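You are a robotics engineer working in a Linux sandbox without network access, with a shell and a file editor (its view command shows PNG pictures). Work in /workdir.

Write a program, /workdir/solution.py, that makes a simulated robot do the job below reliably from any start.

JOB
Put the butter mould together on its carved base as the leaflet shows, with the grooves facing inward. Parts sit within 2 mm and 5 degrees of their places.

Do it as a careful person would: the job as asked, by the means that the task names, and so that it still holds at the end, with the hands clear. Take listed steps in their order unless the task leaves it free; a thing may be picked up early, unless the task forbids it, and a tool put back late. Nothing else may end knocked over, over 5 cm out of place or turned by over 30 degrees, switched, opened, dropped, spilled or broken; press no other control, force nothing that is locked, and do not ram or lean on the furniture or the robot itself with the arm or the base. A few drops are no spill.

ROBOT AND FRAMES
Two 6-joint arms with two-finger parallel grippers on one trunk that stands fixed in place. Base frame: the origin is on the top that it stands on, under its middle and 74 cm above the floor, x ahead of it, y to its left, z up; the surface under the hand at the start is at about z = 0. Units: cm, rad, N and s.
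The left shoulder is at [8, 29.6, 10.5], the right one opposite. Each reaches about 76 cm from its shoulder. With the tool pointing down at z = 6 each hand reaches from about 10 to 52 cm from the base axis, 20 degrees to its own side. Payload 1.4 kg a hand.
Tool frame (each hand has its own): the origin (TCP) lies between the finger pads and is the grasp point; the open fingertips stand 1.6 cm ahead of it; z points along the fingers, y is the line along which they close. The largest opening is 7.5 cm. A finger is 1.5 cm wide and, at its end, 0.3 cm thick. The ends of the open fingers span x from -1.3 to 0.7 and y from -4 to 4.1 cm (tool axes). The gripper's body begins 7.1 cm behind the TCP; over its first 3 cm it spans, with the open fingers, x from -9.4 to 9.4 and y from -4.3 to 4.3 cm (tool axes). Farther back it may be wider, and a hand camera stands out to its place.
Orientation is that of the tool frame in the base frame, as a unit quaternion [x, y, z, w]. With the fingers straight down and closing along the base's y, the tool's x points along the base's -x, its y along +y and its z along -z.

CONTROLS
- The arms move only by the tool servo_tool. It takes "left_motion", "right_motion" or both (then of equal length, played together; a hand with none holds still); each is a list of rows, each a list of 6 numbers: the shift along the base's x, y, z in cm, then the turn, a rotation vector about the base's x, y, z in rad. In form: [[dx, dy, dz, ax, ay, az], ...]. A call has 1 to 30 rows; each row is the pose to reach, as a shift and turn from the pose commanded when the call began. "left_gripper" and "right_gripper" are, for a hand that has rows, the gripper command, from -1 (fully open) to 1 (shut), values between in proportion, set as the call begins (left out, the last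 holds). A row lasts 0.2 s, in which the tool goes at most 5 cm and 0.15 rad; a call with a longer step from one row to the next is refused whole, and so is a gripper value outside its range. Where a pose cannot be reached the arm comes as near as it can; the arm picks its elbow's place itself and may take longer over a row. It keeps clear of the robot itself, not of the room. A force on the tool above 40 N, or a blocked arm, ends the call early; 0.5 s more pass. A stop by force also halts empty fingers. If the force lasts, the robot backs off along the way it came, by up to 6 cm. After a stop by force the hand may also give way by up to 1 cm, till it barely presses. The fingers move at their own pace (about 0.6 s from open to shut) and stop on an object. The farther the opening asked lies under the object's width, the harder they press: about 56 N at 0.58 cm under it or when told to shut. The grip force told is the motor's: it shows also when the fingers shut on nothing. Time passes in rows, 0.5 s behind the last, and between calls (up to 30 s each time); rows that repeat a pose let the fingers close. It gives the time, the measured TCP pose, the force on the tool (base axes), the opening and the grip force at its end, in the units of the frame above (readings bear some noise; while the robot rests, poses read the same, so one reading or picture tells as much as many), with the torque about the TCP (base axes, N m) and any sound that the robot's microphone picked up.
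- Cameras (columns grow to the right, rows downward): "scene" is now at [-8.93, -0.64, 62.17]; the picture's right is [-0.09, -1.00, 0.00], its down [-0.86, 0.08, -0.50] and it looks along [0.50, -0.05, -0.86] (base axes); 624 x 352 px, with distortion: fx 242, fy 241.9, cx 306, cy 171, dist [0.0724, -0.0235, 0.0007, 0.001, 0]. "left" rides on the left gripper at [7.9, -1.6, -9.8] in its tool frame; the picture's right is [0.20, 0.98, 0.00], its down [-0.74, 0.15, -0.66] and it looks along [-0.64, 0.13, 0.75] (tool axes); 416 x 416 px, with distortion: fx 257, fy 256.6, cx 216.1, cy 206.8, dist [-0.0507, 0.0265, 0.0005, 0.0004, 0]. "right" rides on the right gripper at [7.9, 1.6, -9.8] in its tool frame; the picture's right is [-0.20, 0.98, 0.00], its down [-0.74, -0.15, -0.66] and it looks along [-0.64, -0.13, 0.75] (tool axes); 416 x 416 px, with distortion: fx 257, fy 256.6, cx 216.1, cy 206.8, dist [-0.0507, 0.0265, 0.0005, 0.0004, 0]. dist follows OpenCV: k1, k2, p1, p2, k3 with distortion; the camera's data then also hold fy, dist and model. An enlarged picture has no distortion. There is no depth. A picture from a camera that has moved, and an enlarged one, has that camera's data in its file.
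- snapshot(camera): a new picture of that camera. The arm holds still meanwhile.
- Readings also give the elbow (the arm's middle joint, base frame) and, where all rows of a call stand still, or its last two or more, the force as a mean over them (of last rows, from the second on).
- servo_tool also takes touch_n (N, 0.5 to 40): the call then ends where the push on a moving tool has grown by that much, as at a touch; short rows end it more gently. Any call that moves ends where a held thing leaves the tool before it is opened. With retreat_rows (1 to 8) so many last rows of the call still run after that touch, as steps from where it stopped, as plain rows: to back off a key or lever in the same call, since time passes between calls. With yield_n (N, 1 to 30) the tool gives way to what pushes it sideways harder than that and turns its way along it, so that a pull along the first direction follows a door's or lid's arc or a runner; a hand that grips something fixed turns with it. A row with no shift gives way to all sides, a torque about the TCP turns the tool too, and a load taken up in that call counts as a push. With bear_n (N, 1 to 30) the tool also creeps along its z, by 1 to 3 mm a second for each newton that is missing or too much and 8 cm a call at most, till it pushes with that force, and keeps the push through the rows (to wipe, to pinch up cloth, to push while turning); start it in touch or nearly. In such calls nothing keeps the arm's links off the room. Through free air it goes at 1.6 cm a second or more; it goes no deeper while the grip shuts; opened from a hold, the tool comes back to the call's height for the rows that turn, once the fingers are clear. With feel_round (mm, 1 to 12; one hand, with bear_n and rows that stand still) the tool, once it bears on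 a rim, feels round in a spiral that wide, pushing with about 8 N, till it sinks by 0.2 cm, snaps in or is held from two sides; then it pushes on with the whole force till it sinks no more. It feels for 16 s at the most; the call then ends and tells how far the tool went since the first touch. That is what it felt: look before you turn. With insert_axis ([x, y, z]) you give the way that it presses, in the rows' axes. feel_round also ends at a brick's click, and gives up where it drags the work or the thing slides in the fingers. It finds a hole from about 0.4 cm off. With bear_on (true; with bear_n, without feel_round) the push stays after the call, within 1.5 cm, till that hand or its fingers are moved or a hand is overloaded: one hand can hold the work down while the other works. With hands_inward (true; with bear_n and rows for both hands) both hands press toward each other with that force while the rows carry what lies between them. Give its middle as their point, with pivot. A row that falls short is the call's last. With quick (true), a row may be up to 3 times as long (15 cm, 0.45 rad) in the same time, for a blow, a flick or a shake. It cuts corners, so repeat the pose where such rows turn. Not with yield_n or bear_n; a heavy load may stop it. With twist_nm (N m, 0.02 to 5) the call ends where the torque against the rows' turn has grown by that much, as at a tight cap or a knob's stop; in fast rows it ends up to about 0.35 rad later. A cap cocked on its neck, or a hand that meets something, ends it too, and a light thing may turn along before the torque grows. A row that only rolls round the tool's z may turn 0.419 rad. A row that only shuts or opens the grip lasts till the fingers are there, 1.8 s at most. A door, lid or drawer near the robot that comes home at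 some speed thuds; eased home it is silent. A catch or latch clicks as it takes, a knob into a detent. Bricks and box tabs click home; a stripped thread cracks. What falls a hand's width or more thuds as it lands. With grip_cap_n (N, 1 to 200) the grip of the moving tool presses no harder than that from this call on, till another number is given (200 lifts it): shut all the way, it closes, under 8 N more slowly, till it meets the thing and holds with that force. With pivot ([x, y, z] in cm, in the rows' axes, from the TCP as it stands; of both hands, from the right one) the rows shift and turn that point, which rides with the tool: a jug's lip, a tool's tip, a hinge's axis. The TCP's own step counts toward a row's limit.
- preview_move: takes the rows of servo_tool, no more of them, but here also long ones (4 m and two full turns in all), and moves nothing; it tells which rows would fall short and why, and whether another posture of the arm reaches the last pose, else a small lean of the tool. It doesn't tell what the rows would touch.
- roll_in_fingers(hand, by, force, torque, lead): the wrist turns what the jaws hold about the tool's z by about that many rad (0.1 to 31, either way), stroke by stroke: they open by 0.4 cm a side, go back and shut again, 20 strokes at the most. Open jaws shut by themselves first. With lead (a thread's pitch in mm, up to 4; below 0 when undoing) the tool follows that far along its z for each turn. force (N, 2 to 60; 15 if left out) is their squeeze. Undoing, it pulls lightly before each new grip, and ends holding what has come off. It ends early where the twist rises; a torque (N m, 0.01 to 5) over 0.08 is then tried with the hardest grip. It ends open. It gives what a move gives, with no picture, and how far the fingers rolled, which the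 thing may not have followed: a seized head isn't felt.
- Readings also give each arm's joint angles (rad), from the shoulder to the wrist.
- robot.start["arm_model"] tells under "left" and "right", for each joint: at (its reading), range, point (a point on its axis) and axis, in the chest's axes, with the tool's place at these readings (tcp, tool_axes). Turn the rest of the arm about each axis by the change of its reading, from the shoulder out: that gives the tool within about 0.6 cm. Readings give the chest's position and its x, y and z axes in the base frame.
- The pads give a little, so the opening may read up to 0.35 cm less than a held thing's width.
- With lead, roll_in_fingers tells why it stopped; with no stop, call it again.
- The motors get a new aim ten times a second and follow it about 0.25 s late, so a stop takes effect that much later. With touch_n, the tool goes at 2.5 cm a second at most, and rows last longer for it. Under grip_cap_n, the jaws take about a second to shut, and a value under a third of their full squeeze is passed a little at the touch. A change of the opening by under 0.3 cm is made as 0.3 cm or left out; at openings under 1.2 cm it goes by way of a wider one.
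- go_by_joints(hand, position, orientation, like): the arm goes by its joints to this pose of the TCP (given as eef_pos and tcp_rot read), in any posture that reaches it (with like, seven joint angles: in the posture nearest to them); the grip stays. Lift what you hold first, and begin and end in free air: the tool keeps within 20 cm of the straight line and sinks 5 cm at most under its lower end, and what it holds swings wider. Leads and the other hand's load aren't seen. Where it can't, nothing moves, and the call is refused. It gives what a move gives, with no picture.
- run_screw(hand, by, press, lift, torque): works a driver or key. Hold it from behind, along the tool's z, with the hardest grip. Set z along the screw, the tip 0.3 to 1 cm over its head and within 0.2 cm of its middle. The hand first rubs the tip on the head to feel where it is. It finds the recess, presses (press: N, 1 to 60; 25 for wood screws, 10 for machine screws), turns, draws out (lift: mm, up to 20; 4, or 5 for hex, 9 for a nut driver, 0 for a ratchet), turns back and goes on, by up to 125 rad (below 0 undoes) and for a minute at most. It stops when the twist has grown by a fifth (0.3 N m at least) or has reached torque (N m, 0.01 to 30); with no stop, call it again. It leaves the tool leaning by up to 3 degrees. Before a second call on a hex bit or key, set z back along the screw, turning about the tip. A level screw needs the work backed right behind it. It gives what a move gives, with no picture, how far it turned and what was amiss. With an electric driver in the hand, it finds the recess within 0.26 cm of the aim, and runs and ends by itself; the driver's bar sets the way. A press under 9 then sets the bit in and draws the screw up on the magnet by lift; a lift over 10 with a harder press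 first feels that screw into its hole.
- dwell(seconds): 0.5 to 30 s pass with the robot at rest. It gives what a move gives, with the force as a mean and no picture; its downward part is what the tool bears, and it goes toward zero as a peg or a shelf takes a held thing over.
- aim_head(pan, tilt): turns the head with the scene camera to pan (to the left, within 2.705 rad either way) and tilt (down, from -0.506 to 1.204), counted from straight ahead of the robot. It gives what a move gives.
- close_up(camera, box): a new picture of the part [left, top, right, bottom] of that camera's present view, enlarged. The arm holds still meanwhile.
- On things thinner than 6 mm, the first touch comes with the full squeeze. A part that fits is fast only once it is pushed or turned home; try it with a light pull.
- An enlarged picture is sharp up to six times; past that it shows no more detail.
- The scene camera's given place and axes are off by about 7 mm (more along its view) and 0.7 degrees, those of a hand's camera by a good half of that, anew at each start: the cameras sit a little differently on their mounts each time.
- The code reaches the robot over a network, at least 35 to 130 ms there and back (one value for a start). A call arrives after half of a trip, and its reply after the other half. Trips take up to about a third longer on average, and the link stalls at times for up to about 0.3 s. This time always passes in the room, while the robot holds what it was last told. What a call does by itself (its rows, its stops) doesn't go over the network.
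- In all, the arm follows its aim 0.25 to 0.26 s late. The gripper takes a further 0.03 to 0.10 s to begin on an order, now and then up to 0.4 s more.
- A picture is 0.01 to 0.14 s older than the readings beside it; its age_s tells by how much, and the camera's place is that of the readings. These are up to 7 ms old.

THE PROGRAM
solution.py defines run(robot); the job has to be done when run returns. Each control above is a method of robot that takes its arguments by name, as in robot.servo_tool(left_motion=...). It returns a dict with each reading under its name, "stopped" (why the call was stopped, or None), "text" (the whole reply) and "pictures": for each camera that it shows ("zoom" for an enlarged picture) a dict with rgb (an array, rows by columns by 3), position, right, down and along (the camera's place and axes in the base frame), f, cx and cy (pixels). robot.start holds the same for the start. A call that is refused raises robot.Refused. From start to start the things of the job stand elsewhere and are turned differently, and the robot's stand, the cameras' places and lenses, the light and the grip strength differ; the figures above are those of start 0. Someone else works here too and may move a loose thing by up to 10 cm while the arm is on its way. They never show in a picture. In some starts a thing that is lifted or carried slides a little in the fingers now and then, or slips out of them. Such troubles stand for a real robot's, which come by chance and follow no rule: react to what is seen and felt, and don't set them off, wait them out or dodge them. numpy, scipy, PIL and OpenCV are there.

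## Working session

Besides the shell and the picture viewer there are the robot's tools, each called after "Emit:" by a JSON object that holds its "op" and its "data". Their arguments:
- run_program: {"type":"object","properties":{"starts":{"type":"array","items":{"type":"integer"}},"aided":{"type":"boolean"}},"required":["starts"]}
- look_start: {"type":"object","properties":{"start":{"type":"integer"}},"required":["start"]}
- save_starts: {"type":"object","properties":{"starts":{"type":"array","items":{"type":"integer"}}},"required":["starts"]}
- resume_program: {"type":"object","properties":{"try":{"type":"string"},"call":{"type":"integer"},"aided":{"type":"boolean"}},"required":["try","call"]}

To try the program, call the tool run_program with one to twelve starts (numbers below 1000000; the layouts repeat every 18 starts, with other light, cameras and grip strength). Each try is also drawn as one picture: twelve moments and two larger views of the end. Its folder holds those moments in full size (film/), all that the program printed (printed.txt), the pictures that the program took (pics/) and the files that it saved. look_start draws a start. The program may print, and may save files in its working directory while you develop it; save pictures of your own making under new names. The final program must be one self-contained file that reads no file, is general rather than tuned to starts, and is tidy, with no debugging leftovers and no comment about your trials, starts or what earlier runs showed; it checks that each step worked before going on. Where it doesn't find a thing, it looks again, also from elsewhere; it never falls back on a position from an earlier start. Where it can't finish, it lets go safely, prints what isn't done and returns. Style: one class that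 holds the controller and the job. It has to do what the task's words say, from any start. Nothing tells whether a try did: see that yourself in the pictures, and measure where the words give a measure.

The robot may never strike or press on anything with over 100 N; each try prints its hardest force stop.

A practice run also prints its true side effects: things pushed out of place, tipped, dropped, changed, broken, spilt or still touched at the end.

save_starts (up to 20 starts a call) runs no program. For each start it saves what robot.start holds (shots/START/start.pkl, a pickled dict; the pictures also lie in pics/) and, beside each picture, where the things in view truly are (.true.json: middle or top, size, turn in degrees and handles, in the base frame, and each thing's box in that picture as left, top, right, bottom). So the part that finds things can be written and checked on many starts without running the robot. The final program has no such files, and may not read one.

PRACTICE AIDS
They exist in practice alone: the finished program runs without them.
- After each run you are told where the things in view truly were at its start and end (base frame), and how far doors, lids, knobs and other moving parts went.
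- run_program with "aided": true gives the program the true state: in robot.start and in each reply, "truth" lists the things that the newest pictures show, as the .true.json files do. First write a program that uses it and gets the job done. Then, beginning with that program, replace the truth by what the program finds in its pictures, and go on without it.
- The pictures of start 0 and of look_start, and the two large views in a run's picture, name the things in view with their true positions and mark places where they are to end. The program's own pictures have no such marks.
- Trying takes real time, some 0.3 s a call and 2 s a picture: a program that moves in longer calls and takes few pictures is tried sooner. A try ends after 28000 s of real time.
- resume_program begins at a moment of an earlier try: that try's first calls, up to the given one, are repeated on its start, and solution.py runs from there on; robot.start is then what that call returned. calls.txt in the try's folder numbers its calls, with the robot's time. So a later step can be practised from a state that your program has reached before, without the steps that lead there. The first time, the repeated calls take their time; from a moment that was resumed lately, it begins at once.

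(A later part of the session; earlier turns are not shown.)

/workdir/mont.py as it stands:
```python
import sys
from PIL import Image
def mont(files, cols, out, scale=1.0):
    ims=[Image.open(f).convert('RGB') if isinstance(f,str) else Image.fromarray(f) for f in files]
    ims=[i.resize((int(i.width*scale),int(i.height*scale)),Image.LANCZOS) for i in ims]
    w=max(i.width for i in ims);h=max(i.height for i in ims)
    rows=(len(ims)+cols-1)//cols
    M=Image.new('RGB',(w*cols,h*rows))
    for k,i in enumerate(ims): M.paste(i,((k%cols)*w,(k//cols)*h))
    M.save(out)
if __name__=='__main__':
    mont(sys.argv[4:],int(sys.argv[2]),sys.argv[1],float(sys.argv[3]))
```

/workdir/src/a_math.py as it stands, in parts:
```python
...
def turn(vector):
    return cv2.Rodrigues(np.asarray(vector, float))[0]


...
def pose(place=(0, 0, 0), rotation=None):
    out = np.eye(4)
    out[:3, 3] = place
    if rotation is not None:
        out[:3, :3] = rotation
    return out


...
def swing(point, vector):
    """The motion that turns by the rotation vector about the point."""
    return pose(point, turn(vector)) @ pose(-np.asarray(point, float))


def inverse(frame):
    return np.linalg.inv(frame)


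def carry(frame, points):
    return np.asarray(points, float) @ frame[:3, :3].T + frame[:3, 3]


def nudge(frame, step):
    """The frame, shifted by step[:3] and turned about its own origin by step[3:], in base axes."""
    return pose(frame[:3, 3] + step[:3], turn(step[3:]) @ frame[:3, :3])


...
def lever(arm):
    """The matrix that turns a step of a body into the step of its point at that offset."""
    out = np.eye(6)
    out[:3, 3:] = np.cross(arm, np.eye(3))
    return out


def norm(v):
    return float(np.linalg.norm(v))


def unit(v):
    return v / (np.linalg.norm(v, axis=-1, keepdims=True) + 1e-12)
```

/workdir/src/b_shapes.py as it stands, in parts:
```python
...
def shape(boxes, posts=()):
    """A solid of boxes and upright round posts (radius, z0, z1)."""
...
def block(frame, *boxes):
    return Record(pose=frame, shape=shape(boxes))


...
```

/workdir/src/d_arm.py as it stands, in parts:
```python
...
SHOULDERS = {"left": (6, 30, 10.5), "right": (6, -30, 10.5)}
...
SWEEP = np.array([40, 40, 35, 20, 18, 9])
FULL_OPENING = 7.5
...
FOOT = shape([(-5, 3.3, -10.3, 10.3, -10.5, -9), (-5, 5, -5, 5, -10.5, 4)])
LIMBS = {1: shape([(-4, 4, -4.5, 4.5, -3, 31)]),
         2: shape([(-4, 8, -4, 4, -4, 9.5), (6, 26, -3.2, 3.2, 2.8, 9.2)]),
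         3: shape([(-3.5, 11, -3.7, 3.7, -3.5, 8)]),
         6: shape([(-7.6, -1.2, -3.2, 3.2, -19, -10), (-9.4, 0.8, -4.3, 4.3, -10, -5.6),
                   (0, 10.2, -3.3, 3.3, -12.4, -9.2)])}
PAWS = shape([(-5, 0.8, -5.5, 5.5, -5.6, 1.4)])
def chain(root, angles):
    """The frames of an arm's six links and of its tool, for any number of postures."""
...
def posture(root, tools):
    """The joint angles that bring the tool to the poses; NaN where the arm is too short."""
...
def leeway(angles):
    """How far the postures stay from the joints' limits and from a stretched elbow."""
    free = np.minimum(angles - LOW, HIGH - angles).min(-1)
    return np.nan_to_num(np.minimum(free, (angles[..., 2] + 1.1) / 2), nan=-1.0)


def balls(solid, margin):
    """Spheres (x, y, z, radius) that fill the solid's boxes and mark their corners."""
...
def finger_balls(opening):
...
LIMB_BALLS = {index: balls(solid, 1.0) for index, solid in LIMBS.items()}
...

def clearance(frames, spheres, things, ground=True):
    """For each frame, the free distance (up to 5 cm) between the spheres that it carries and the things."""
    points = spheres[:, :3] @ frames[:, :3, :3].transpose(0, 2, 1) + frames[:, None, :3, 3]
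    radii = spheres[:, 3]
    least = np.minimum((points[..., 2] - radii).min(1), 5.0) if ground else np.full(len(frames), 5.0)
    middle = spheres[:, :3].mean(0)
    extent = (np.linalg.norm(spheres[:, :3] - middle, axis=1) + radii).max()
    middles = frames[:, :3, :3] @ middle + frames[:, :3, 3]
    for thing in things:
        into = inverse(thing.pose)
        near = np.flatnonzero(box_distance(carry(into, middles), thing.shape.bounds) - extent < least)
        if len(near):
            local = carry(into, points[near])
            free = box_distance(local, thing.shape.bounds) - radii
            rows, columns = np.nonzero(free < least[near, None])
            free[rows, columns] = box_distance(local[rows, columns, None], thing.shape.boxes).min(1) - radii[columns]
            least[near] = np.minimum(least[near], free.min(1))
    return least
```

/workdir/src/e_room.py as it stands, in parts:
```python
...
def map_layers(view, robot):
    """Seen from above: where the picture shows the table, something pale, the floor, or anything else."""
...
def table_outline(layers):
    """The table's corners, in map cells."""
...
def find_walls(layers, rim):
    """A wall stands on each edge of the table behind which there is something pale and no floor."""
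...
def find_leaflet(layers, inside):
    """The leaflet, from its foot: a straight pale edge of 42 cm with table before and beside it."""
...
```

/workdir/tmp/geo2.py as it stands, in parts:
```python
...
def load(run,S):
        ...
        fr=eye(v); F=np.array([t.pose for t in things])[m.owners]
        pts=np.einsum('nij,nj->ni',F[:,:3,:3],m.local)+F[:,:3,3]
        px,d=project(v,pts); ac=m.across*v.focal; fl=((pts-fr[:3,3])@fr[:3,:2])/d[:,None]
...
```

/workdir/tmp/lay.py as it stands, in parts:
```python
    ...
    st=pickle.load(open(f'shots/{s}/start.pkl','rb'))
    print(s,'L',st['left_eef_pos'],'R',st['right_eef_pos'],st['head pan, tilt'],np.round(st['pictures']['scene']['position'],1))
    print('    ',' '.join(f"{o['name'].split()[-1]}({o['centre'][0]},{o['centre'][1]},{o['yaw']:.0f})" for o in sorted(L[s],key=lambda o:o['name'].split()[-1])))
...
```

View /workdir/tmp/a.png

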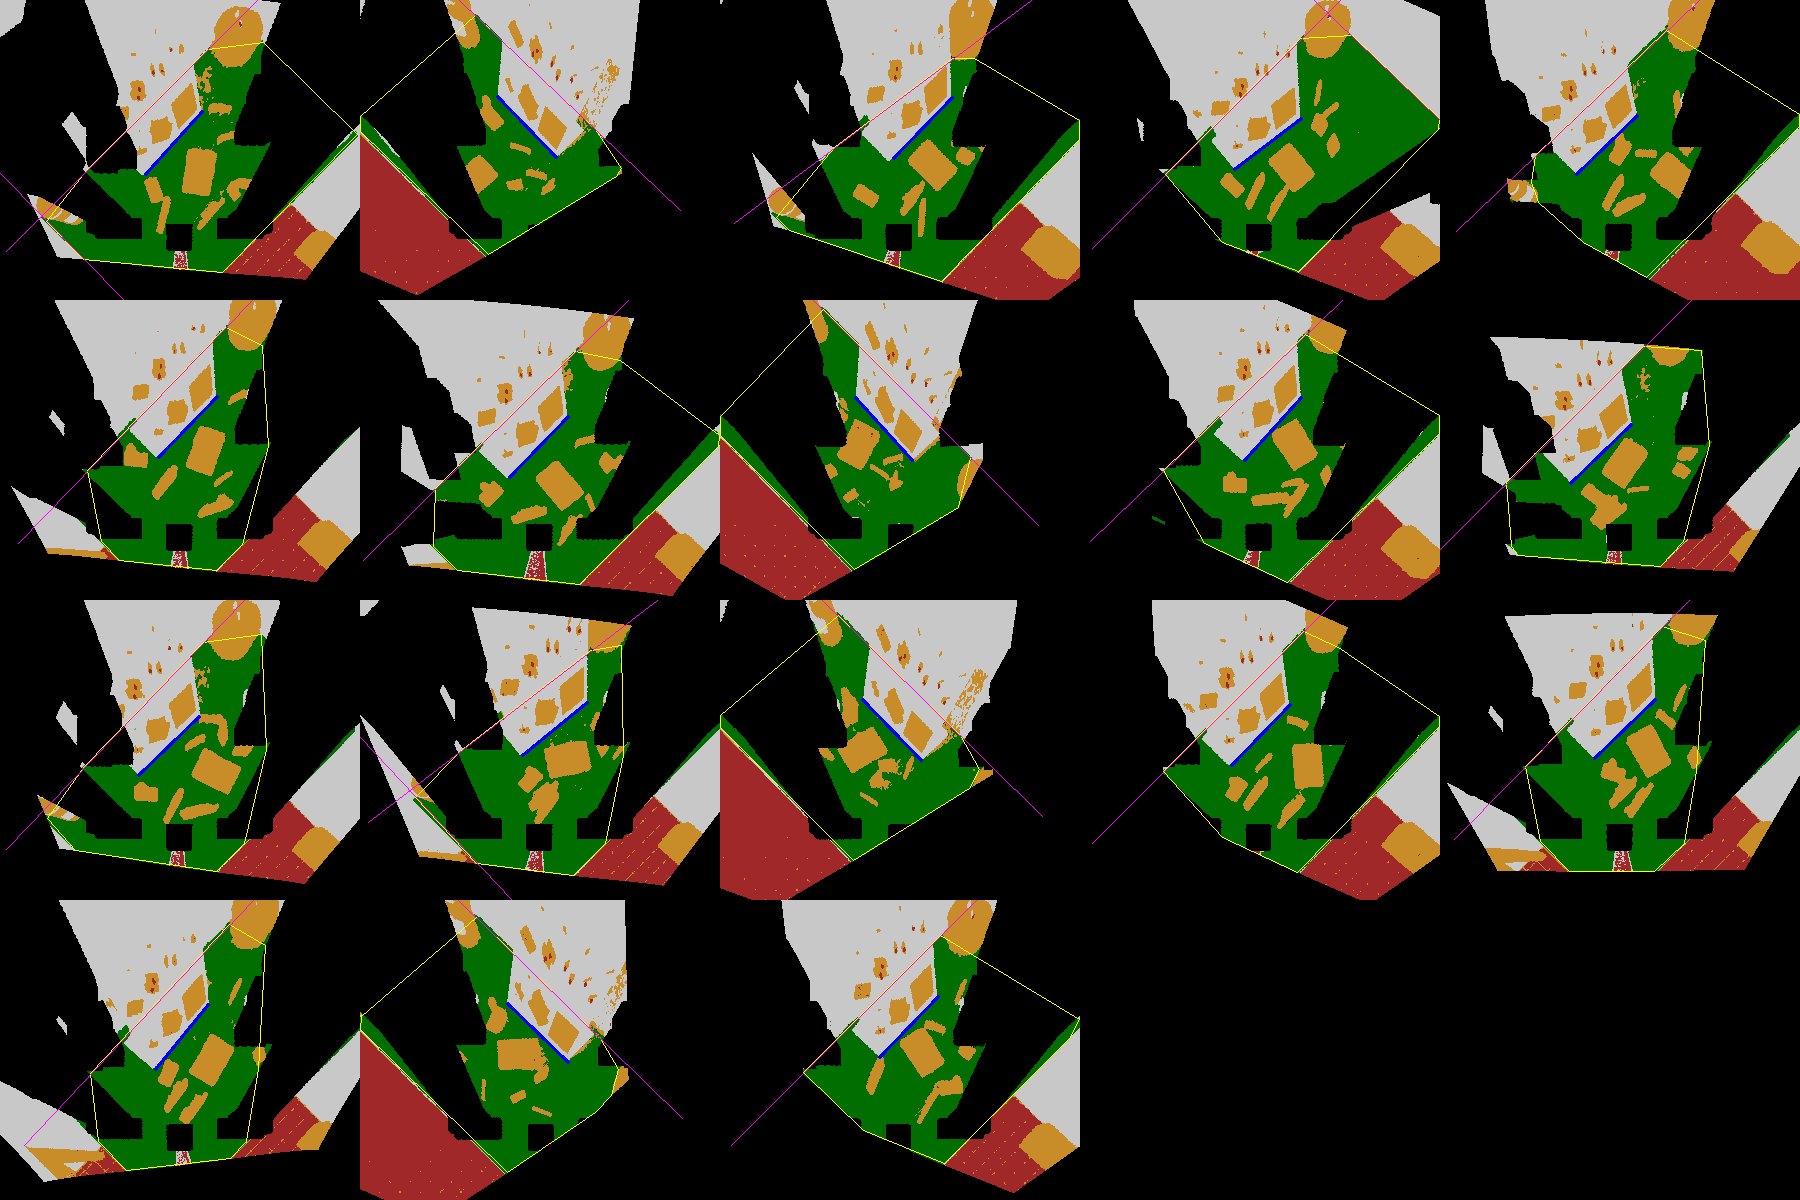

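```bash
cd /workdir && df -h . | tail -1 && cat > src/c_vision.py <<'E'


# ---------------------------------------------------------------- pictures

GAMMA = 2.2
TABLE_TINT = np.array([-0.02, 0.3])


def ramp(value, low, high):
    return np.clip((value - low) / (high - low), 0, 1)


def camera_pose(picture):
    axes = np.array([picture["right"], picture["down"], picture["along"]]).T
    return pose(picture["position"], Rotation.from_matrix(axes).as_matrix())


def chroma(rgb, blur):
    smooth = cv2.GaussianBlur(rgb.astype(np.float32), (0, 0), blur) + 4
    return np.log(smooth[..., 0] / smooth[..., 1]), np.log(smooth[..., 1] / smooth[..., 2])


def table_tint(rgb, tint):
    """The chroma of the green table top in this picture, sought from a first guess."""
    samples = np.dstack(chroma(rgb, 2))[::4, ::4].reshape(-1, 2)
    samples = samples[samples[:, 1] - samples[:, 0] > 0.14]
    for radius in (0.2, 0.12, 0.08):
        close = samples[np.linalg.norm(samples - tint, axis=1) < radius]
        if len(close) > 300:
            tint = np.median(close, 0)
    return tint


def make_view(picture, carrier, mount, tint):
    """A picture, ready for fitting. Its camera rides on carrier; tint is the table's chroma."""
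    rgb = picture["rgb"].astype(np.float32)
    red, yellow = chroma(rgb, 0.8)
    red, yellow = red - tint[0], yellow - tint[1]
    wood = ramp(red + 0.25 * np.clip(yellow, 0, 0.6), 0.17, 0.33) * ramp(yellow, -0.04, 0.06)
    grey = cv2.GaussianBlur(yellow, (0, 0), 1.2) < -0.09
    linear = (rgb / 255) ** GAMMA
    warmth = linear[..., 0] - np.exp(GAMMA * tint[0]) * linear[..., 1]
    layers = np.dstack([linear.mean(2), warmth, wood, grey]).astype(np.float32)
    return Record(rgb=picture["rgb"], layers=layers, wood=wood, grey=grey, red=red, yellow=yellow,
                  carrier=carrier, mount=mount, size=np.array(rgb.shape[1::-1]),
                  focal=np.array([picture["f"], picture.get("fy", picture["f"])]),
                  centre=np.array([picture["cx"], picture["cy"]]),
                  lens=np.array(picture.get("dist", np.zeros(5)), float))


def eye(view):
    return view.carrier.pose @ view.mount


def project(view, points, frame=None):
    """Pixels and depths of points that are given in the base frame."""
    frame = eye(view) if frame is None else frame
    local = (points - frame[:3, 3]) @ frame[:3, :3]
    flat = local[..., :2] / np.maximum(local[..., 2:], 0.5)
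    if view.lens.any():
        k1, k2, p1, p2, k3 = view.lens
        x, y = flat[..., 0], flat[..., 1]
        r2 = np.minimum(x * x + y * y, 3.0)
        scale = 1 + r2 * (k1 + r2 * (k2 + r2 * k3))
        flat = np.stack([x * scale + 2 * p1 * x * y + p2 * (r2 + 2 * x * x),
                         y * scale + 2 * p2 * x * y + p1 * (r2 + 2 * y * y)], -1)
    return flat * view.focal + view.centre, local[..., 2]


def sight_lines(view, pixels):
    """Base-frame directions through the pixels, scaled to a depth of one."""
    flat = (np.asarray(pixels, float) - view.centre) / view.focal
    if view.lens.any():
        flat = cv2.undistortPoints(flat.reshape(-1, 1, 2), np.eye(3), view.lens).reshape(flat.shape)
    return np.concatenate([flat, np.ones(flat.shape[:-1] + (1,))], -1) @ eye(view)[:3, :3].T


def ground_point(view, pixels, height):
    origin, lines = eye(view)[:3, 3], sight_lines(view, pixels)
    return origin + lines * ((height - origin[2]) / np.minimum(lines[..., 2:], -0.05))


def in_frame(view, pixels, margin=0):
    return ((pixels > margin) & (pixels < view.size - 1 - margin)).all(-1)


def silhouette(view, things, scale=1.0):
    mask = np.zeros(np.round(view.size[::-1] * scale).astype(int), np.uint8)
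    frame = eye(view)
    for thing in things:
        for hull in thing.shape.hulls:
            pixels, depth = project(view, carry(thing.pose, hull), frame)
            if depth.min() > 1:
                spots = np.clip(((pixels + 0.5) * scale - 0.5) * 8, -3e4, 3e4).round().astype(np.int32)
                cv2.fillConvexPoly(mask, cv2.convexHull(spots), 1, cv2.LINE_8, 3)
    return mask


def cast(origin, lines, things, shrink=0.0):
    """For each line: the depth, thing and flat face that it meets first (-1: none or round)."""
    depth = np.full(len(lines), np.inf)
    owner, face = np.full(len(lines), -1), np.full(len(lines), -1)
    for index, thing in enumerate(things):
        rotation = thing.pose[:3, :3]
        start, ways = (origin - thing.pose[:3, 3]) @ rotation, lines @ rotation
        ways = 1 / np.where(np.abs(ways) < 1e-9, 1e-9, ways)
        low, high = (thing.shape.bounds[0] - start) * ways, (thing.shape.bounds[1] - start) * ways
        near = np.flatnonzero(np.minimum(low, high).max(1) < np.maximum(low, high).min(1))
        if not len(near):
            continue
        boxes = thing.shape.boxes
        low = (boxes[:, 0] + shrink - start) * ways[near, None]
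        high = (boxes[:, 1] - shrink - start) * ways[near, None]
        entries = np.minimum(low, high)
        entry = entries.max(2)
        entry = np.where((entry < np.maximum(low, high).min(2)) & (entry > 0), entry, np.inf)
        first, rows = entry.argmin(1), np.arange(len(near))
        axis = entries[rows, first].argmax(1)
        level = boxes[first, (ways[near, axis] < 0).astype(int), axis]
        label = np.where(first < thing.shape.sharp, axis + 3 * np.round(level * 20 + 1000).astype(int), -1)
        closer = entry[rows, first] < depth[near]
        hit = near[closer]
        depth[hit], owner[hit], face[hit] = entry[rows, first][closer], index, label[closer]
    return depth, owner, face


def outline(view, things, spacing):
    """Points along the visible edges of the things, with what lies to either side of them."""
    frame = eye(view)
    local, ways, owners, lines = [], [], [], []
    for index, thing in enumerate(things):
        edges = thing.shape.edges
        pixels, depth = project(view, carry(thing.pose, edges), frame)
        length = np.linalg.norm(pixels[:, 1] - pixels[:, 0], axis=1)
        counts = np.where(depth.max(1) > 2, np.minimum(length / spacing, 150), 0).astype(int)
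        line = np.repeat(np.arange(len(edges)), counts)
        share = (np.arange(len(line)) - (np.cumsum(counts) - counts)[line] + 1) / (counts[line] + 1)
        span = edges[line, 1] - edges[line, 0]
        local.append(edges[line, 0] + span * share[:, None])
        ways.append(unit(span) @ thing.pose[:3, :3].T)
        owners.append(np.full(len(line), index))
        lines.append(line)
    points = np.concatenate([carry(thing.pose, own) for thing, own in zip(things, local)])
    local, ways, owners, lines = map(np.concatenate, (local, ways, owners, lines))
    pixels, depth = project(view, points, frame)
    keep = np.flatnonzero(in_frame(view, pixels, 4) & (depth > 2))
    keep = keep[cast(frame[:3, 3], points[keep] - frame[:3, 3], things, 0.003)[0] > 0.999]
    local, points, ways, owners, lines, pixels = (a[keep] for a in (local, points, ways, owners, lines, pixels))
    along = unit(project(view, points + 0.01 * ways, frame)[0] - pixels)
    across = along[:, ::-1] * [1, -1]
    probes = pixels[:, None] + across[:, None] * np.array([-3.0, -0.6, 0.6, 3.0])[:, None]
    owner, face = np.zeros((2, 0, 4), int)
    if len(pixels):
        _, owner, face = cast(frame[:3, 3], sight_lines(view, probes.reshape(-1, 2)), things)
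        owner, face = owner.reshape(-1, 4), face.reshape(-1, 4)
    label = owner * 100000 + face
    rim = (owner[:, :2] < 0).all(1).astype(int) - (owner[:, 2:] < 0).all(1)
    wide = (label[:, 0] == label[:, 1]) & (label[:, 2] == label[:, 3])
    rounded = ((owner >= 0) & (face < 0)).any(1)
    usable = (label[:, 1] != label[:, 2]) & ~rounded & ((rim != 0) | wide)
    crisp = np.where(wide, 1, 0.3) * np.where(points[:, 2] < 0.12, 0.15, 1)
    return Record(view=view, local=local[usable], owners=owners[usable], lines=lines[usable], pixels=pixels[usable],
                  along=along[usable], across=across[usable], rim=rim[usable], crisp=crisp[usable])


def find_edges(marks, reach):
    """Adds to each outline point the three clearest edges within reach pixels across it."""
    step = 0.5 if reach < 7 else 1.0
    offsets = np.arange(-reach - 3, reach + 3.01, step)
    slides = np.linspace(-3, 3, 5)
    grid = (marks.pixels[:, None, None] + marks.across[:, None, None] * offsets[:, None]
            + marks.along[:, None, None] * slides[:, None, None]).reshape(len(marks.pixels), -1, 2).astype(np.float32)
    profile = cv2.remap(marks.view.layers, grid[..., 0], grid[..., 1], cv2.INTER_LINEAR,
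                        borderMode=cv2.BORDER_REPLICATE).reshape(len(grid), len(slides), -1, 4).mean(1)
    light, warmth, wood, grey = (np.ascontiguousarray(profile[..., k]) for k in range(4))
    taps = np.arange(-3, 3.01, step)
    slope = taps * np.exp(-taps ** 2 / 1.6)
    slope = (slope / slope[slope > 0].sum())[None].astype(np.float32)
    box = np.full((1, len(taps)), 1 / len(taps), np.float32)
    level = GAMMA * (cv2.filter2D(light, -1, box) ** (1 / GAMMA) + 0.06) ** GAMMA
    woody, hidden = cv2.filter2D(wood, -1, box), cv2.filter2D(grey, -1, box) > 0.12
    rim = marks.rim[:, None]
    change = np.where(rim != 0, rim * cv2.filter2D(warmth, -1, slope) * 2, np.abs(cv2.filter2D(light, -1, slope)))
    trust = np.where(rim != 0, ramp(rim * cv2.filter2D(wood, -1, slope), 0.03, 0.25), ramp(woody, 0.4, 0.7))
    inner = np.abs(offsets[1:-1]) <= reach
    left, mid, right = change[:, :-2], change[:, 1:-1], change[:, 2:]
    strength = ramp(mid / level[:, 1:-1], 0.02, 0.16) * trust[:, 1:-1]
    strength *= (mid > left) & (mid >= right) & inner & ~hidden[:, 1:-1]
    place = offsets[1:-1] + step * 0.5 * (right - left) / np.maximum(2 * mid - left - right, 1e-6)
    best = np.argsort(-strength, 1)[:, :3]
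    marks.strength = np.take_along_axis(strength, best, 1)
    marks.offsets = np.where(marks.strength > 0, np.take_along_axis(place, best, 1), 1e3)
    marks.open = ~hidden[:, len(offsets) // 2]
    return marks


# ---------------------------------------------------------------- fitting

def link(child, parent, expected, spread, about=(0, 0, 0), axes=None):
    """The belief that child sits at expected in parent's frame (in the base frame, for None).

    spread is a 6 x 6 covariance or six standard deviations, for shifts of the child's point about
    and turns round it. It counts in the given axes of the parent's frame.
    """
    spread = np.asarray(spread, float)
    weight = np.diag(1 / spread) if spread.ndim == 1 else np.linalg.inv(np.linalg.cholesky(spread))
    if axes is not None:
        weight = weight @ np.kron(np.eye(2), axes.T)
    return Record(child=child, parent=parent, expected=expected, weight=weight @ lever(expected[:3, :3] @ about))


def link_terms(links, slots):
    size = 6 * len(slots)
    matrix, vector = np.eye(size) * 1e-6, np.zeros(size)
    for bond in links:
        parent = np.eye(4) if bond.parent is None else bond.parent.pose
        goal = parent @ bond.expected
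        weight = bond.weight @ np.kron(np.eye(2), parent[:3, :3].T)
        slope = np.zeros((6, size))
        if id(bond.child) in slots:
            slope[:, slots[id(bond.child)]] = weight
        if id(bond.parent) in slots:
            slope[:, slots[id(bond.parent)]] = -weight @ lever(goal[:3, 3] - parent[:3, 3])
        error = weight @ gap(bond.child.pose, goal)
        matrix += slope.T @ slope
        vector -= slope.T @ error
        bond.strain = norm(error)
    return matrix, vector


def edge_terms(marks, things, slots, slack):
    """Normal equations of one picture; edges more than about slack pixels off count little."""
    view, frame = marks.view, eye(marks.view)
    frames = np.array([thing.pose for thing in things])[marks.owners]
    points = np.einsum("nij,nj->ni", frames[:, :3, :3], marks.local) + frames[:, :3, 3]
    pixels, depth = project(view, points, frame)
    misses = marks.offsets - ((pixels - marks.pixels) * marks.across).sum(1)[:, None]
    merit = marks.strength / (1 + (misses / slack) ** 2) ** 2
    rows, pick = np.arange(len(points)), merit.argmax(1)
    marks.miss, marks.merit = misses[rows, pick], merit[rows, pick]
    marks.met = marks.open & (marks.merit > 0.03) & (np.abs(marks.miss) < 1 + 0.05 * view.focal[0] / depth)
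    across = marks.across * view.focal
    flat = ((points - frame[:3, 3]) @ frame[:3, :2]) / depth[:, None]
    push = np.c_[across, -(across * flat).sum(1)] / depth[:, None] @ frame[:3, :3].T
    slope = np.zeros((len(points), 6 * len(slots)))
    for index, thing in enumerate(things):
        own = marks.owners == index
        if id(thing) in slots and own.any():
            slope[own, slots[id(thing)]] = np.c_[push[own], np.cross(points[own] - thing.pose[:3, 3], push[own])]
    if id(view.carrier) in slots:
        slope[:, slots[id(view.carrier)]] -= np.c_[push, np.cross(points - view.carrier.pose[:3, 3], push)]
    _, group, members = np.unique(marks.owners * 1000 + marks.lines, return_inverse=True, return_counts=True)
    shared = (0.02 * view.focal[0] / depth) ** 2 + 0.15 ** 2
    weight = marks.merit * marks.crisp / (0.3 * slack ** 2 + 0.5 * shared * members[group])
    return slope.T @ (slope * weight[:, None]), slope.T @ (weight * np.where(weight > 0, marks.miss, 0))


def fit(views, things, links, reaches, spacing=7):
    """Moves the links' children (things and camera carriers) till the things' edges meet the pictures'."""
    slots = {id(bond.child): slice(6 * k, 6 * k + 6) for k, bond in enumerate(links)}
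    for reach in reaches:
        found = [outline(view, things, spacing) for view in views]
        found = [find_edges(marks, reach) for marks in found if len(marks.pixels)]
        for slack in (0.7 * reach, 0.5 * reach, 0.35 * reach, 0.35 * reach):
            matrix, vector = link_terms(links, slots)
            for marks in found:
                more, pull = edge_terms(marks, things, slots, max(slack, 0.8))
                matrix, vector = matrix + more, vector + pull
            step = np.linalg.solve(matrix, vector)
            for bond in links:
                bond.child.pose = nudge(bond.child.pose, step[slots[id(bond.child)]])
    return Record(found=found, things=things, links=links, covariance=np.linalg.inv(matrix), slots=slots)


def support(result, things):
    """How many of the things' outline points lie in open view, and the share that met an edge."""
    chosen = np.array([any(other is thing for thing in things) for other in result.things])
    seen = sum((chosen[marks.owners] & marks.open).sum() for marks in result.found)
    met = sum((chosen[marks.owners] & marks.met).sum() for marks in result.found)
    return int(seen), met / max(seen, 1)
E
cat > src/f_parts.py <<'E'


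# ---------------------------------------------------------------- finding parts

RESTS = {"base": [(0, 0, 0)],
         "side": [(0, 0, 0), (90, 0, 0), (-90, 0, 0), (180, 0, 0)],
         "board": [(0, 0, 0), (0, 90, 0), (90, 0, 0)],
         "tie": [(0, 0, 0), (0, 90, 0), (0, 180, 0)],
         "plunger": [(0, 0, 0), (101, 0, 0), (0, 118, 0)]}


def vertices(kind):
    return np.concatenate(SHAPES[kind].hulls)


def middle_of(part):
    return carry(part.pose, part.shape.bounds.mean(0))


def on_table(kind, rotation, place):
    """The pose in which the part stands on the table, so turned, with its middle over the place."""
    middle = rotation @ SHAPES[kind].bounds.mean(0)
    return pose((place[0] - middle[0], place[1] - middle[1], -(vertices(kind) @ rotation[2]).min()), rotation)


def new_part(kind, frame):
    return Record(kind=kind, shape=SHAPES[kind], pose=frame, rest=frame, seat=None)


def table_link(part, shift, angle):
    return link(part, None, part.rest, (shift, shift, 0.02, 0.004, 0.004, angle), part.shape.bounds.mean(0))


def wood_left(view, known):
    """Where the picture shows wood or brass that the known things don't account for."""
    covered = cv2.dilate(silhouette(view, known), np.ones((5, 5))) > 0
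    return cv2.morphologyEx(((view.wood > 0.5) & ~covered).astype(np.uint8), cv2.MORPH_OPEN, np.ones((2, 2)))


def patches(view, mask, least_area):
    """Middle, box and pixels per cm of each patch of the mask that covers at least that many square cm."""
    joined = cv2.morphologyEx(mask.astype(np.uint8), cv2.MORPH_CLOSE, np.ones((5, 5)))
    _, _, stats, middles = cv2.connectedComponentsWithStats(joined)
    out = []
    for (left, top, width, height, area), middle in zip(stats[1:], middles[1:]):
        place = ground_point(view, middle, 2)
        scale = view.focal[0] / max(project(view, place)[1], 1)
        if area > least_area * scale ** 2:
            out.append(Record(place=place, box=np.array([left, top, left + width, top + height]), scale=scale))
    return out


def guesses(view, patch, kind, known):
    """The three poses in which a part of this kind covers the patch best."""
    scale = min(1.0, 5 / patch.scale)
    size = tuple(np.round(view.size * scale).astype(int))
    explained = silhouette(view, known) > 0
    wood = cv2.resize(np.where(explained, 0, view.wood), size, interpolation=cv2.INTER_AREA)
    bare = cv2.resize(np.where(explained | view.grey, 0, 1 - view.wood), size, interpolation=cv2.INTER_AREA)
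    left, top, right, bottom = (patch.box * scale).astype(int) + (0, 0, 80, 80)
    layers = np.pad(np.dstack([wood, bare]), ((40, 40), (40, 40), (0, 0)))[top:bottom, left:right].astype(np.float32)
    found = []
    for rest, yaw in itertools.product(RESTS[kind], np.arange(0, 180 if kind != "plunger" else 360, 7.5)):
        part = new_part(kind, on_table(kind, turn(Z * yaw * DEG) @ turn(np.array(rest) * DEG), patch.place))
        mask = silhouette(view, [part], scale)
        x, y, width, height = cv2.boundingRect(mask)
        if not width or width + 4 > layers.shape[1] or height + 4 > layers.shape[0]:
            continue
        mask = np.pad(mask[y:y + height, x:x + width], 2)
        ring = cv2.dilate(mask, np.ones((5, 5))) - mask
        pattern = np.dstack([mask / mask.sum(), 0.6 * ring / ring.sum() - 1.5 * mask / mask.sum()]).astype(np.float32)
        _, score, _, corner = cv2.minMaxLoc(cv2.matchTemplate(layers, pattern, cv2.TM_CCORR))
        shift = (np.add(corner, (left - 38, top - 38)) - (x, y)) / scale
        middle = middle_of(part)
        place = ground_point(view, project(view, middle)[0] + shift, middle[2])
        found.append((score, on_table(kind, part.pose[:3, :3], place)))
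    best = []
    for score, frame in sorted(found, key=lambda entry: -entry[0]):
        if score > 0.55 and len(best) < 3 and all(norm(gap(frame, other) / (2, 2, 2, .3, .3, .3)) > 1 for other in best):
            best.append(frame)
    return best


def spot(view, patch, kinds, known):
    """The part of one of these kinds whose edges match the patch best, or None."""
    best, most = None, 0
    for kind in kinds:
        for frame in guesses(view, patch, kind, known):
            middle = carry(frame, SHAPES[kind].bounds.mean(0))
            for angle in (0, np.pi) if kind == "side" else (0,):
                part = new_part(kind, swing(middle, Z * angle) @ frame)
                result = fit([view], known + [part], [table_link(part, 1, 0.2)], (8, 5, 3, 2), 4)
                seen, share = support(result, [part])
                inside = (silhouette(view, [part]) > 0) & ~view.grey & (silhouette(view, known) == 0)
                filled = view.wood[inside].mean() if inside.any() else 0
                brass = inside.any() and np.median(view.yellow[inside] - view.red[inside]) > 0.08
                part.merit = seen * (share - 0.5) * 4 / patch.scale
                part.info = (seen, round(share, 2), round(filled, 2), brass)
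                if filled > 0.7 and part.merit > max(most, 2) and brass == (kind == "tie"):
                    best, most = part, part.merit
    return best
E
cat > src/g_hand.py <<'E'


# ---------------------------------------------------------------- hand cameras

def finger_outline(opening):
    """Points on the rims of both fingers, and the way along the rim that has the finger on its right."""
    shares = (np.linspace(0.08, 0.8, 14), np.linspace(0.3, 0.7, 3), [0.5], np.linspace(0.1, 0.85, 8),
              np.linspace(0.2, 0.8, 8))
    spans = np.diff(FINGER, axis=0)
    points = np.array([start + span * s for start, span, own in zip(FINGER, spans, shares) for s in own])
    ways = np.repeat(spans, [len(own) for own in shares], 0)
    points = points + Y * opening / 2
    return np.r_[points, points * (1, -1, 1)], np.r_[ways, ways * (-1, 1, -1)]


def true_mount(picture, mount, opening):
    """Where a hand's camera truly sits, from the dark fingers in its picture; and the share of rim that fits."""
    view = make_view(picture, Record(pose=np.eye(4)), mount, TABLE_TINT)
    light = cv2.GaussianBlur(view.layers[..., 0], (0, 0), 0.5)
    points, ways = finger_outline(opening)
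    spread, step = np.repeat([0.4, 0.005], 3), np.zeros(6)
    taps = np.arange(-3, 3.01, 0.5)
    slope = (taps * np.exp(-taps ** 2 / 1.6) / 1.55)[None]
    rows = np.arange(len(points))
    for reach in (18, 12, 7, 4, 2.5, 2):
        pixels = project(view, points, nudge(mount, step * spread))[0]
        across = unit(project(view, points + 0.01 * ways, nudge(mount, step * spread))[0] - pixels)[:, ::-1] * (1, -1)
        offsets = np.arange(-reach - 3, reach + 3.01, 0.5)
        grid = (pixels[:, None] + across[:, None] * offsets[:, None]).astype(np.float32)
        profile = cv2.remap(light, grid[..., 0], grid[..., 1], cv2.INTER_LINEAR, borderMode=cv2.BORDER_REPLICATE)
        rise = cv2.filter2D(profile, -1, slope)
        contrast = (rise / (cv2.blur(profile, (13, 1)) + 0.004))[:, 6:-6]
        near = contrast.argmax(1)[:, None] + np.arange(3, 10)
        weights = np.maximum(rise[rows[:, None], near], 1e-6) ** 4
        edges = pixels + across * ((weights * offsets[near]).sum(1) / weights.sum(1))[:, None]
        clear = ramp(contrast.max(1), 0.1, 0.4)

        def misses(guess):
            return ((project(view, points, nudge(mount, guess * spread))[0] - edges) * across).sum(1)

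        step = least_squares(lambda guess: np.r_[np.arctan(misses(guess) / (0.3 * reach)) * clear * 1.5, guess], step).x
    return nudge(mount, step * spread), float(np.mean((np.abs(misses(step)) < 0.8) & (clear > 0.5)))
E
cat > dev.py <<'E'
import sys,pickle,json,time,glob,os
sys.path.insert(0,'/workdir')
from mont import mont
def load_src(names=None):
    g={'__name__':'sol'}
    for n in names or sorted(os.path.basename(f) for f in glob.glob('/workdir/src/*.py')): exec(compile(open('/workdir/src/'+n).read(),n,'exec'),g)
    return g
def draw(G,view,things,scale=2,marks=None):
    import cv2,numpy as np
    im=cv2.resize(view.rgb,None,fx=scale,fy=scale,interpolation=cv2.INTER_CUBIC)
    if marks is None:
        if not things: return im
        m=G['outline'](view,things,4)
        for p in m.pixels: cv2.circle(im,tuple(np.round(((p+.5)*scale-.5)*8).astype(int)),4,(0,255,255),-1,cv2.LINE_AA,3)
    else:
        for p,o,me in zip(marks.pixels,marks.open,marks.met):
            c=(90,90,255) if not o else (0,255,0) if me else (255,0,0)
            cv2.circle(im,tuple(np.round(((p+.5)*scale-.5)*8).astype(int)),8,c,-1,cv2.LINE_AA,3)
    return im
E
cat > tmp/t_mount.py <<'E'
import sys; sys.path.insert(0,'/workdir')
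from dev import *
G=load_src(); globals().update(G)
np.set_printoptions(precision=2,suppress=True,linewidth=170)
for s in range(18):
    st=pickle.load(open(f'shots/{s}/start.pkl','rb')); o=[]
    for h in('right','left'):
        pic=st['pictures'][h]
        T=pose(st[h+'_eef_pos'],Rotation.from_quat(st[h+'_tcp_rot']).as_matrix()); M=inverse(T)@camera_pose(pic)
        m,sh=true_mount(pic,M,st[h+'_gripper_width']); o+=[gap(m,M)[:3],gap(m,M)[3:]/DEG,round(sh,2)]
    print(s,*o)
E
time python3 tmp/t_mount.py
```

```text
/dev/vda        252G  1.6G   80G   2% /
0 [-0.29 -0.12  0.53] [ 0.07 -0.07 -0.11] 0.9 [-0.18 -0.35  0.25] [-0.09  0.06  0.36] 1.0
1 [-0.36 -0.18  0.15] [-0.29 -0.22  0.12] 0.93 [ 0.4   0.07 -0.45] [ 0.51 -0.13 -0.34] 0.97
2 [-0.29 -0.19  0.28] [-0.13 -0.14 -0.26] 0.97 [-0.22 -0.2   0.21] [ 0.19 -0.21 -0.11] 0.96
3 [ 0.39 -0.17 -0.33] [-0.04  0.11  0.05] 0.99 [ 0.68  0.18 -0.88] [-0.03  0.22  0.3 ] 0.9
4 [ 0.13 -0.23  0.01] [ 0.16 -0.31  0.24] 0.99 [-0.35  0.07  0.04] [-0.23  0.06  0.2 ] 0.94
5 [ 0.3  -0.13 -0.2 ] [ 0.34 -0.28 -0.19] 0.94 [ 0.24  0.39 -0.24] [-0.16  0.05 -0.02] 0.94
6 [ 0.24 -0.09 -0.12] [ 0.58 -0.24 -0.26] 0.9 [-0.27  0.38 -0.17] [ 0.36  0.08 -0.09] 0.75
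7 [-0.03  0.08 -0.36] [ 0.39  0.06 -0.28] 0.72 [ 0.13 -0.11 -0.53] [ 0.21  0.07 -0.26] 0.82
8 [ 0.02 -0.02 -0.12] [-0.17 -0.21 -0.22] 0.82 [ 0.68 -0.45 -0.49] [ 0.13  0.21 -0.17] 0.88
9 [-0.39 -0.67 -0.15] [ 0.18 -0.13 -0.04] 0.99 [0.19 0.26 0.19] [-0.27  0.02  0.01] 0.96
10 [-0.06  0.12 -0.01] [-0.13  0.17 -0.04] 0.93 [ 0.33 -0.05 -0.1 ] [-0.04  0.41  0.06] 1.0
11 [-0.29 -0.11  0.49] [ 0.14 -0.04 -0.26] 0.79 [-0.13  0.45  0.38] [ 0.35 -0.18  0.  ] 0.96
12 [ 0.18  0.52 -0.51] [-0.51 -0.12 -0.11] 0.88 [-0.49 -0.1  -0.04] [-0.58 -0.18  0.32] 0.72
13 [-0.46  0.16  1.01] [-0.03 -0.19 -0.02] 0.87 [-0.27  0.71  0.16] [ 0.43 -0.23 -0.02] 0.91
14 [-0.21 -0.28  0.27] [ 0.16  0.06 -0.21] 0.78 [-0.18 -0.01  0.12] [ 0.02 -0.12  0.04] 0.94
15 [-0.36  0.12  0.25] [-0.29  0.11  0.26] 0.78 [ 0.09 -0.31 -0.36] [-0.01 -0.14  0.31] 0.9
16 [-0.36  0.28  0.68] [-0.39 -0.11  0.23] 0.85 [ 0.44 -0.04 -0.35] [ 0.   -0.15  0.1 ] 0.93
17 [-0.31 -0.23  0.43] [-0.06  0.02 -0.22] 0.82 [-0.62  0.47  0.53] [-0.54 -0.01  0.12] 0.94
real	0m1.983s
user	0m1.662s
sys	0m0.273s
```

```bash
cd /workdir && cat > src/m_core.py <<'E'


# ---------------------------------------------------------------- the controller and the job

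COUNTS = {"base": 1, "plunger": 1, "side": 2, "board": 2, "tie": 2}
FOLDED = np.array([0, -0.5, 0, 1.45, 0, 0])
HEADROOM = 8.5


class MouldBuilder:
    """Drives both arms and the cameras, and does the job. A step that fails raises RuntimeError."""

    def __init__(self, robot):
        self.robot, self.readings = robot, robot.start
        self.chance = np.random.default_rng(1)
        self.arms = [self.new_arm(name) for name in SHOULDERS]
        self.head = Record(pose=np.eye(4), tint=TABLE_TINT, aim=robot.start["head pan, tilt"], wide=None)
        self.parts, self.room, self.clutter = [], [], []
        self.table = self.bare = None

    # ------------------------------------------------------------ arms

    def new_arm(self, name):
        """root and bias correct the readings to where the arm truly is; doubt is their covariance."""
        home, aim, picture = pose(SHOULDERS[name]), self.read_pose(name), self.readings["pictures"][name]
        arm = Record(name=name, home=home, aim=aim, root=home, bias=np.zeros(6), load=None, opening=FULL_OPENING,
                     doubt=np.diag(np.repeat([1.0, 0.02, 0.03], [3, 3, 6]) ** 2), tint=TABLE_TINT,
                     looked_from=posture(home, aim), mount=inverse(aim) @ camera_pose(picture), mount_fit=0)
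        self.calibrate(arm, picture)
        return arm

    def calibrate(self, arm, picture):
        mount, share = true_mount(picture, arm.mount, self.width(arm))
        if share > max(arm.mount_fit, 0.4):
            arm.mount, arm.mount_fit = mount, share

    def read_pose(self, name):
        return pose(self.readings[f"{name}_eef_pos"], Rotation.from_quat(self.readings[f"{name}_tcp_rot"]).as_matrix())

    def width(self, arm):
        return self.readings[f"{arm.name}_gripper_width"]

    def angles(self, arm):
        return posture(arm.home, self.read_pose(arm.name))

    def frames(self, arm, angles=None):
        return chain(arm.root, (self.angles(arm) if angles is None else angles) + arm.bias)

    def tool(self, arm):
        return self.frames(arm)[6]

    def angles_for(self, arm, tools):
        return posture(arm.root, tools) - arm.bias

    def body(self, arm):
        frames = self.frames(arm)
        return [Record(pose=frames[6], shape=PAWS)] + [Record(pose=frames[k], shape=s) for k, s in LIMBS.items()]

    def fixtures(self):
        return POLE + [Record(pose=arm.home, shape=FOOT) for arm in self.arms]

    def room_for(self, arm, angles, opening, grip=None, without=None, floor=0.0):
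        """The free distance round the arm in each posture. grip is a load's shape and pose in the hand."""
        frames = self.frames(arm, angles)
        other = next(other for other in self.arms if other is not arm)
        parts = [part for part in self.parts if part is not without and part is not arm.load]
        things = self.room + self.clutter + POLE + self.body(other) + parts
        spheres = np.r_[LIMB_BALLS[6], finger_balls(opening)]
        if grip is not None:
            load = balls(grip.shape, 0.1)
            spheres = np.r_[spheres, np.c_[carry(grip.pose, load[:, :3]), load[:, 3]]]
        free = [clearance(frames[:, 6], spheres, things + self.fixtures()[len(POLE):], floor),
                clearance(inverse(frames[:, 1]) @ frames[:, 6], spheres, [Record(pose=np.eye(4), shape=LIMBS[1])]) + 1]
        free += [clearance(frames[:, k], LIMB_BALLS[k], things) for k in (1, 2, 3)]
        return np.min(free, 0)

    def room_now(self, arm, angles, floor=0.0):
        if arm.load is None:
            return self.room_for(arm, angles, arm.opening, floor=floor)
        return self.room_for(arm, angles, self.width(arm), Record(shape=arm.load.shape, pose=arm.load.in_hand), floor=floor)

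    # ------------------------------------------------------------ moving

    def command(self, arm, tools, **options):
        """Plays the read-frame poses as rows. Tells whether they all ran."""
        rows = [gap(tool, arm.aim).round(5).tolist() for tool in tools]
        reply = self.readings = self.robot.servo_tool(**{f"{arm.name}_motion": rows}, **options)
        complete = not reply["stopped"] and not any("out of reach" in key for key in reply)
        arm.aim = tools[-1] if complete else self.read_pose(arm.name)
        if arm.load is not None:
            arm.load.pose = self.tool(arm) @ arm.load.in_hand
            if self.width(arm) < arm.load.gripped - 0.45:
                self.parts.remove(arm.load)
                kind, arm.load = arm.load.kind, None
                raise RuntimeError(f"the {kind} slipped out of the fingers")
        return complete

    def drive(self, arm, postures, pace=3.5, **options):
        """Moves through the postures, stopping at each corner, by at most pace cm a row."""
        path = np.r_[[posture(arm.home, arm.aim)], postures]
        path = np.concatenate([np.linspace(a, b, 20)[1:] for a, b in zip(path, path[1:])])
        tools = np.r_[[arm.aim], chain(arm.home, path)[:, 6]]
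        steps = np.array([gap(b, a) for a, b in zip(tools, tools[1:])])
        effort = np.maximum(np.linalg.norm(steps[:, :3], axis=1), np.linalg.norm(steps[:, 3:], axis=1) * 26)
        done = np.cumsum(effort + 1e-9) / pace
        count = int(np.ceil(done[-1]))
        shares = np.r_[0.4, np.arange(1, count + 1) + 0.1, count + 0.5][:count + 2] / (count + 0.5) if count > 2 \
            else np.arange(1, count + 1) / count
        rows = np.stack([np.interp(shares * done[-1], done, column) for column in path.T], -1)
        for part in np.array_split(chain(arm.home, rows)[:, 6], -(-len(rows) // 20)):
            if not self.command(arm, part, **options):
                raise RuntimeError(f"the {arm.name} arm was stopped: {self.readings['stopped'] or 'out of reach'}")

    def route(self, arm, goal, margin, floor):
        """Postures that lead to the goal in straight joint moves that keep the margin, where the ends allow it."""
        ends = np.array([self.angles(arm), goal])
        allowed = self.room_now(arm, ends, floor) - 0.15

        def passable(first, second):
            line = np.linspace(first, second, int(norm((second - first) * SWEEP) / 1.5) + 2)
            away = np.linalg.norm((line[:, None] - ends) * SWEEP, axis=2)
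            needed = np.minimum((allowed + 0.15 * np.maximum(away - 12, 0)).min(1), margin)
            return (self.room_now(arm, line, floor) >= needed).all()

        if passable(*ends):
            return [goal]
        shares = self.chance.uniform(-0.3, 1.3, (400, 1)).clip(0, 1)
        scatter = self.chance.normal((0, -0.5, 0.1, 0, 0, 0), (0.4, 0.6, 0.6, 0.4, 0.3, 0.4), (400, 6))
        nodes = ends[0] + (ends[1] - ends[0]) * shares + scatter * self.chance.uniform(0.05, 1, (400, 1))
        nodes = nodes[leeway(nodes) > 0.04]
        nodes = np.r_[ends, nodes[self.room_now(arm, nodes, floor) > min(allowed.min() + 1, margin)][:150]]
        lengths = np.linalg.norm((nodes[:, None] - nodes) * SWEEP, axis=2) + 3
        lengths[0, 1] = lengths[1, 0] = 0
        checked = set()
        for _ in range(600):
            onward = dijkstra(lengths, indices=1, return_predecessors=True)[1]
            if onward[0] < 0:
                break
            path = [0]
            while path[-1] != 1:
                path.append(onward[path[-1]])
            for a, b in zip(path, path[1:]):
                if (a, b) not in checked and not passable(nodes[a], nodes[b]):
                    lengths[a, b] = lengths[b, a] = 0
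                    break
                checked.add((a, b))
            else:
                return nodes[path[1:]]
        raise RuntimeError(f"no free way for the {arm.name} arm")

    def travel(self, arm, goal, margin=2.0, floor=HEADROOM, pace=3.5):
        for stop in self.route(arm, goal, margin, floor):
            self.drive(arm, [stop], pace)

    def raised(self, arm, tool):
        """A posture close above the tool pose, with the hand and its load over everything on the table."""
        outward = unit((tool[:3, 3] - arm.root[:3, 3]) * (1, 1, 0))
        moves = np.array(list(itertools.product(np.arange(0, 19, 1.5), (0, 3, 7), np.arange(0, 0.9, 0.09))))
        tools = np.array([nudge(tool, np.r_[Z * up - outward * back, np.cross(outward, Z) * tilt])
                          for up, back, tilt in moves])
        angles = self.angles_for(arm, tools)
        usable = leeway(angles) > 0.04
        if not usable.any():
            raise RuntimeError(f"the {arm.name} arm cannot rise")
        angles, costs = angles[usable], moves[usable] @ (0.3, 0.7, 10)
        return angles[np.argmin(costs - 10 * np.minimum(self.room_now(arm, angles, HEADROOM), 2.2))]

    def rise(self, arm):
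        if self.room_now(arm, self.angles(arm)[None], HEADROOM)[0] < 1.5:
            self.travel(arm, self.raised(arm, self.tool(arm)), 1.0, 0.0, 2.0)

    def park(self, arm, azimuth=0.45):
        goal = FOLDED + np.eye(6)[0] * azimuth * np.sign(arm.home[1, 3])
        if norm(self.angles(arm) - goal) > 0.1:
            self.rise(arm)
            self.travel(arm, goal)

    def set_opening(self, arm, opening):
        self.command(arm, [arm.aim], **{f"{arm.name}_gripper": float(np.clip(1 - 2 * opening / FULL_OPENING, -1, 1))})
        arm.opening = opening
E
cat > src/n_survey.py <<'E'

    # ------------------------------------------------------------ the scene camera

    def scene_view(self, picture):
        self.head.tint = table_tint(picture["rgb"], self.head.tint)
        return make_view(picture, self.head, camera_pose(picture), self.head.tint)

    def turn_head(self, pan):
        """A wide view, with the head turned by pan from where it looks at the work."""
        aim = np.add(self.head.aim, (pan, 0))
        if norm(aim - self.readings["head pan, tilt"]) > 0.02:
            self.readings = self.robot.aim_head(pan=float(aim[0]), tilt=float(aim[1]))
            self.head.pose = np.eye(4)
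        self.head.wide = self.scene_view(self.robot.snapshot(camera="scene")["pictures"]["scene"])
        return self.head.wide

    def head_link(self):
        return link(self.head, None, np.eye(4), (0.5, 0.5, 0.5, 0.01, 0.01, 0.01), self.head.wide.mount[:3, 3])

    def zoom_box(self, box, power):
        """The box of the wide view, widened to the picture's proportions and enlarged by power at most."""
        size = self.head.wide.size
        span = size * np.clip(((box[2:] - box[:2] + 10) / size).max(), 1 / power, 1)
        corner = np.clip((box[:2] + box[2:] - span) / 2, 0, size - span)
        return np.r_[corner, corner + span].astype(int)

    def zoom(self, box):
        return self.scene_view(self.robot.close_up(camera="scene", box=box.tolist())["pictures"]["zoom"])

    def robot_blocks(self):
        return self.fixtures() + [piece for arm in self.arms for piece in self.body(arm)]

    def map_room(self):
        """Finds the table, the walls and the leaflet."""
        views = [self.turn_head(pan) for pan in (0.6, -0.6, 0)]
        layers = np.any([map_layers(view, self.robot_blocks()) for view in views], 0)
        layers[..., 1:] &= ~layers[..., :1]
        rim = table_outline(layers)
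        self.table = cv2.fillConvexPoly(np.zeros(layers.shape[:2], np.uint8), rim, 1)
        self.room = find_walls(layers, rim) + find_leaflet(layers, self.table)
        self.layers = layers

    def on_the_table(self, view):
        """Where the view looks at the table within the arms' reach, and not at the leaflet."""
        places = ground_point(view, np.dstack(np.meshgrid(*map(np.arange, view.size))), 2)
        cells = ((places[..., :2] - MAP_CORNER) / CELL).astype(np.float32)
        inside = cv2.remap(self.table, cells[..., 0], cells[..., 1], cv2.INTER_NEAREST) > 0
        near = np.min([np.linalg.norm(places - arm.home[:3, 3], axis=-1) for arm in self.arms], 0) < 82
        faces = [block(thing.pose, (-21, 21, 0, 1, 0.5, 30)) for thing in self.room if thing.pose[2, 2] < 0.99]
        return inside & near & (silhouette(view, faces) == 0)

    def missing(self):
        return [kind for kind, count in COUNTS.items() if sum(part.kind == kind for part in self.parts) < count]

    def close_views(self, wide):
        """Enlarged views of all the wood and brass that the wide view shows on the table."""
        tinted = (wide.red + 0.25 * wide.yellow > 0.17) & (wide.yellow > 0) & self.on_the_table(wide)
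        boxes = []
        for patch in sorted(patches(wide, tinted, 4), key=lambda patch: -norm(patch.box[2:] - patch.box[:2])):
            if not any((box[:2] < patch.box[:2] - 4).all() and (box[2:] > patch.box[2:] + 4).all() for box in boxes):
                boxes.append(self.zoom_box(patch.box, 3.5))
        return [self.zoom(box) for box in boxes]
E
sed -i 's/def clearance(frames, spheres, things, ground=True):/def clearance(frames, spheres, things, floor=-np.inf):/; s/    least = np.minimum((points\[..., 2\] - radii).min(1), 5.0) if ground else np.full(len(frames), 5.0)/    least = np.minimum((points[..., 2] - radii).min(1) - floor, 5.0)/' src/d_arm.py
cat > build.py <<'E'
import glob
def source(): return ''.join(open(f).read() for f in sorted(glob.glob('/workdir/src/*.py')))
if __name__=='__main__':
    open('/workdir/built.py','w').write(source())
E
python3 - <<'E'
s=open('/workdir/dev.py').read()
a=s.index('def load_src'); b=s.index('def draw')
s=s[:a]+'''def load_src(names=None):
    import build,importlib
    open('/workdir/built.py','w').write(build.source())
    import built
    return vars(built)
'''+s[b:]
open('/workdir/dev.py','w').write(s)
E
cat > solution.py <<'E'
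import sys,pickle
sys.path.insert(0,'/workdir')
from built import *
class Log:
    def __init__(s,r): s.r=r; s.start=r.start; s.Refused=r.Refused; s.log=[('start',{},r.start)]
    def __getattr__(s,n):
        def f(**kw):
            x=getattr(s.r,n)(**kw); s.log.append((n,kw,x)); return x
        return f
def run(robot):
    r=Log(robot); b=MouldBuilder(r)
    for arm in b.arms:
        b.drive(arm,[FOLDED+np.eye(6)[0]*b.angles(arm)[0]])
        b.park(arm)
    b.map_room()
    z=b.close_views(b.head.wide)
    print(len(z),len(b.room),b.readings['time'])
    pickle.dump(r.log,open('log.pkl','wb'))
E
python3 build.py && python3 -c "import built"
```

```text
(no output)
```

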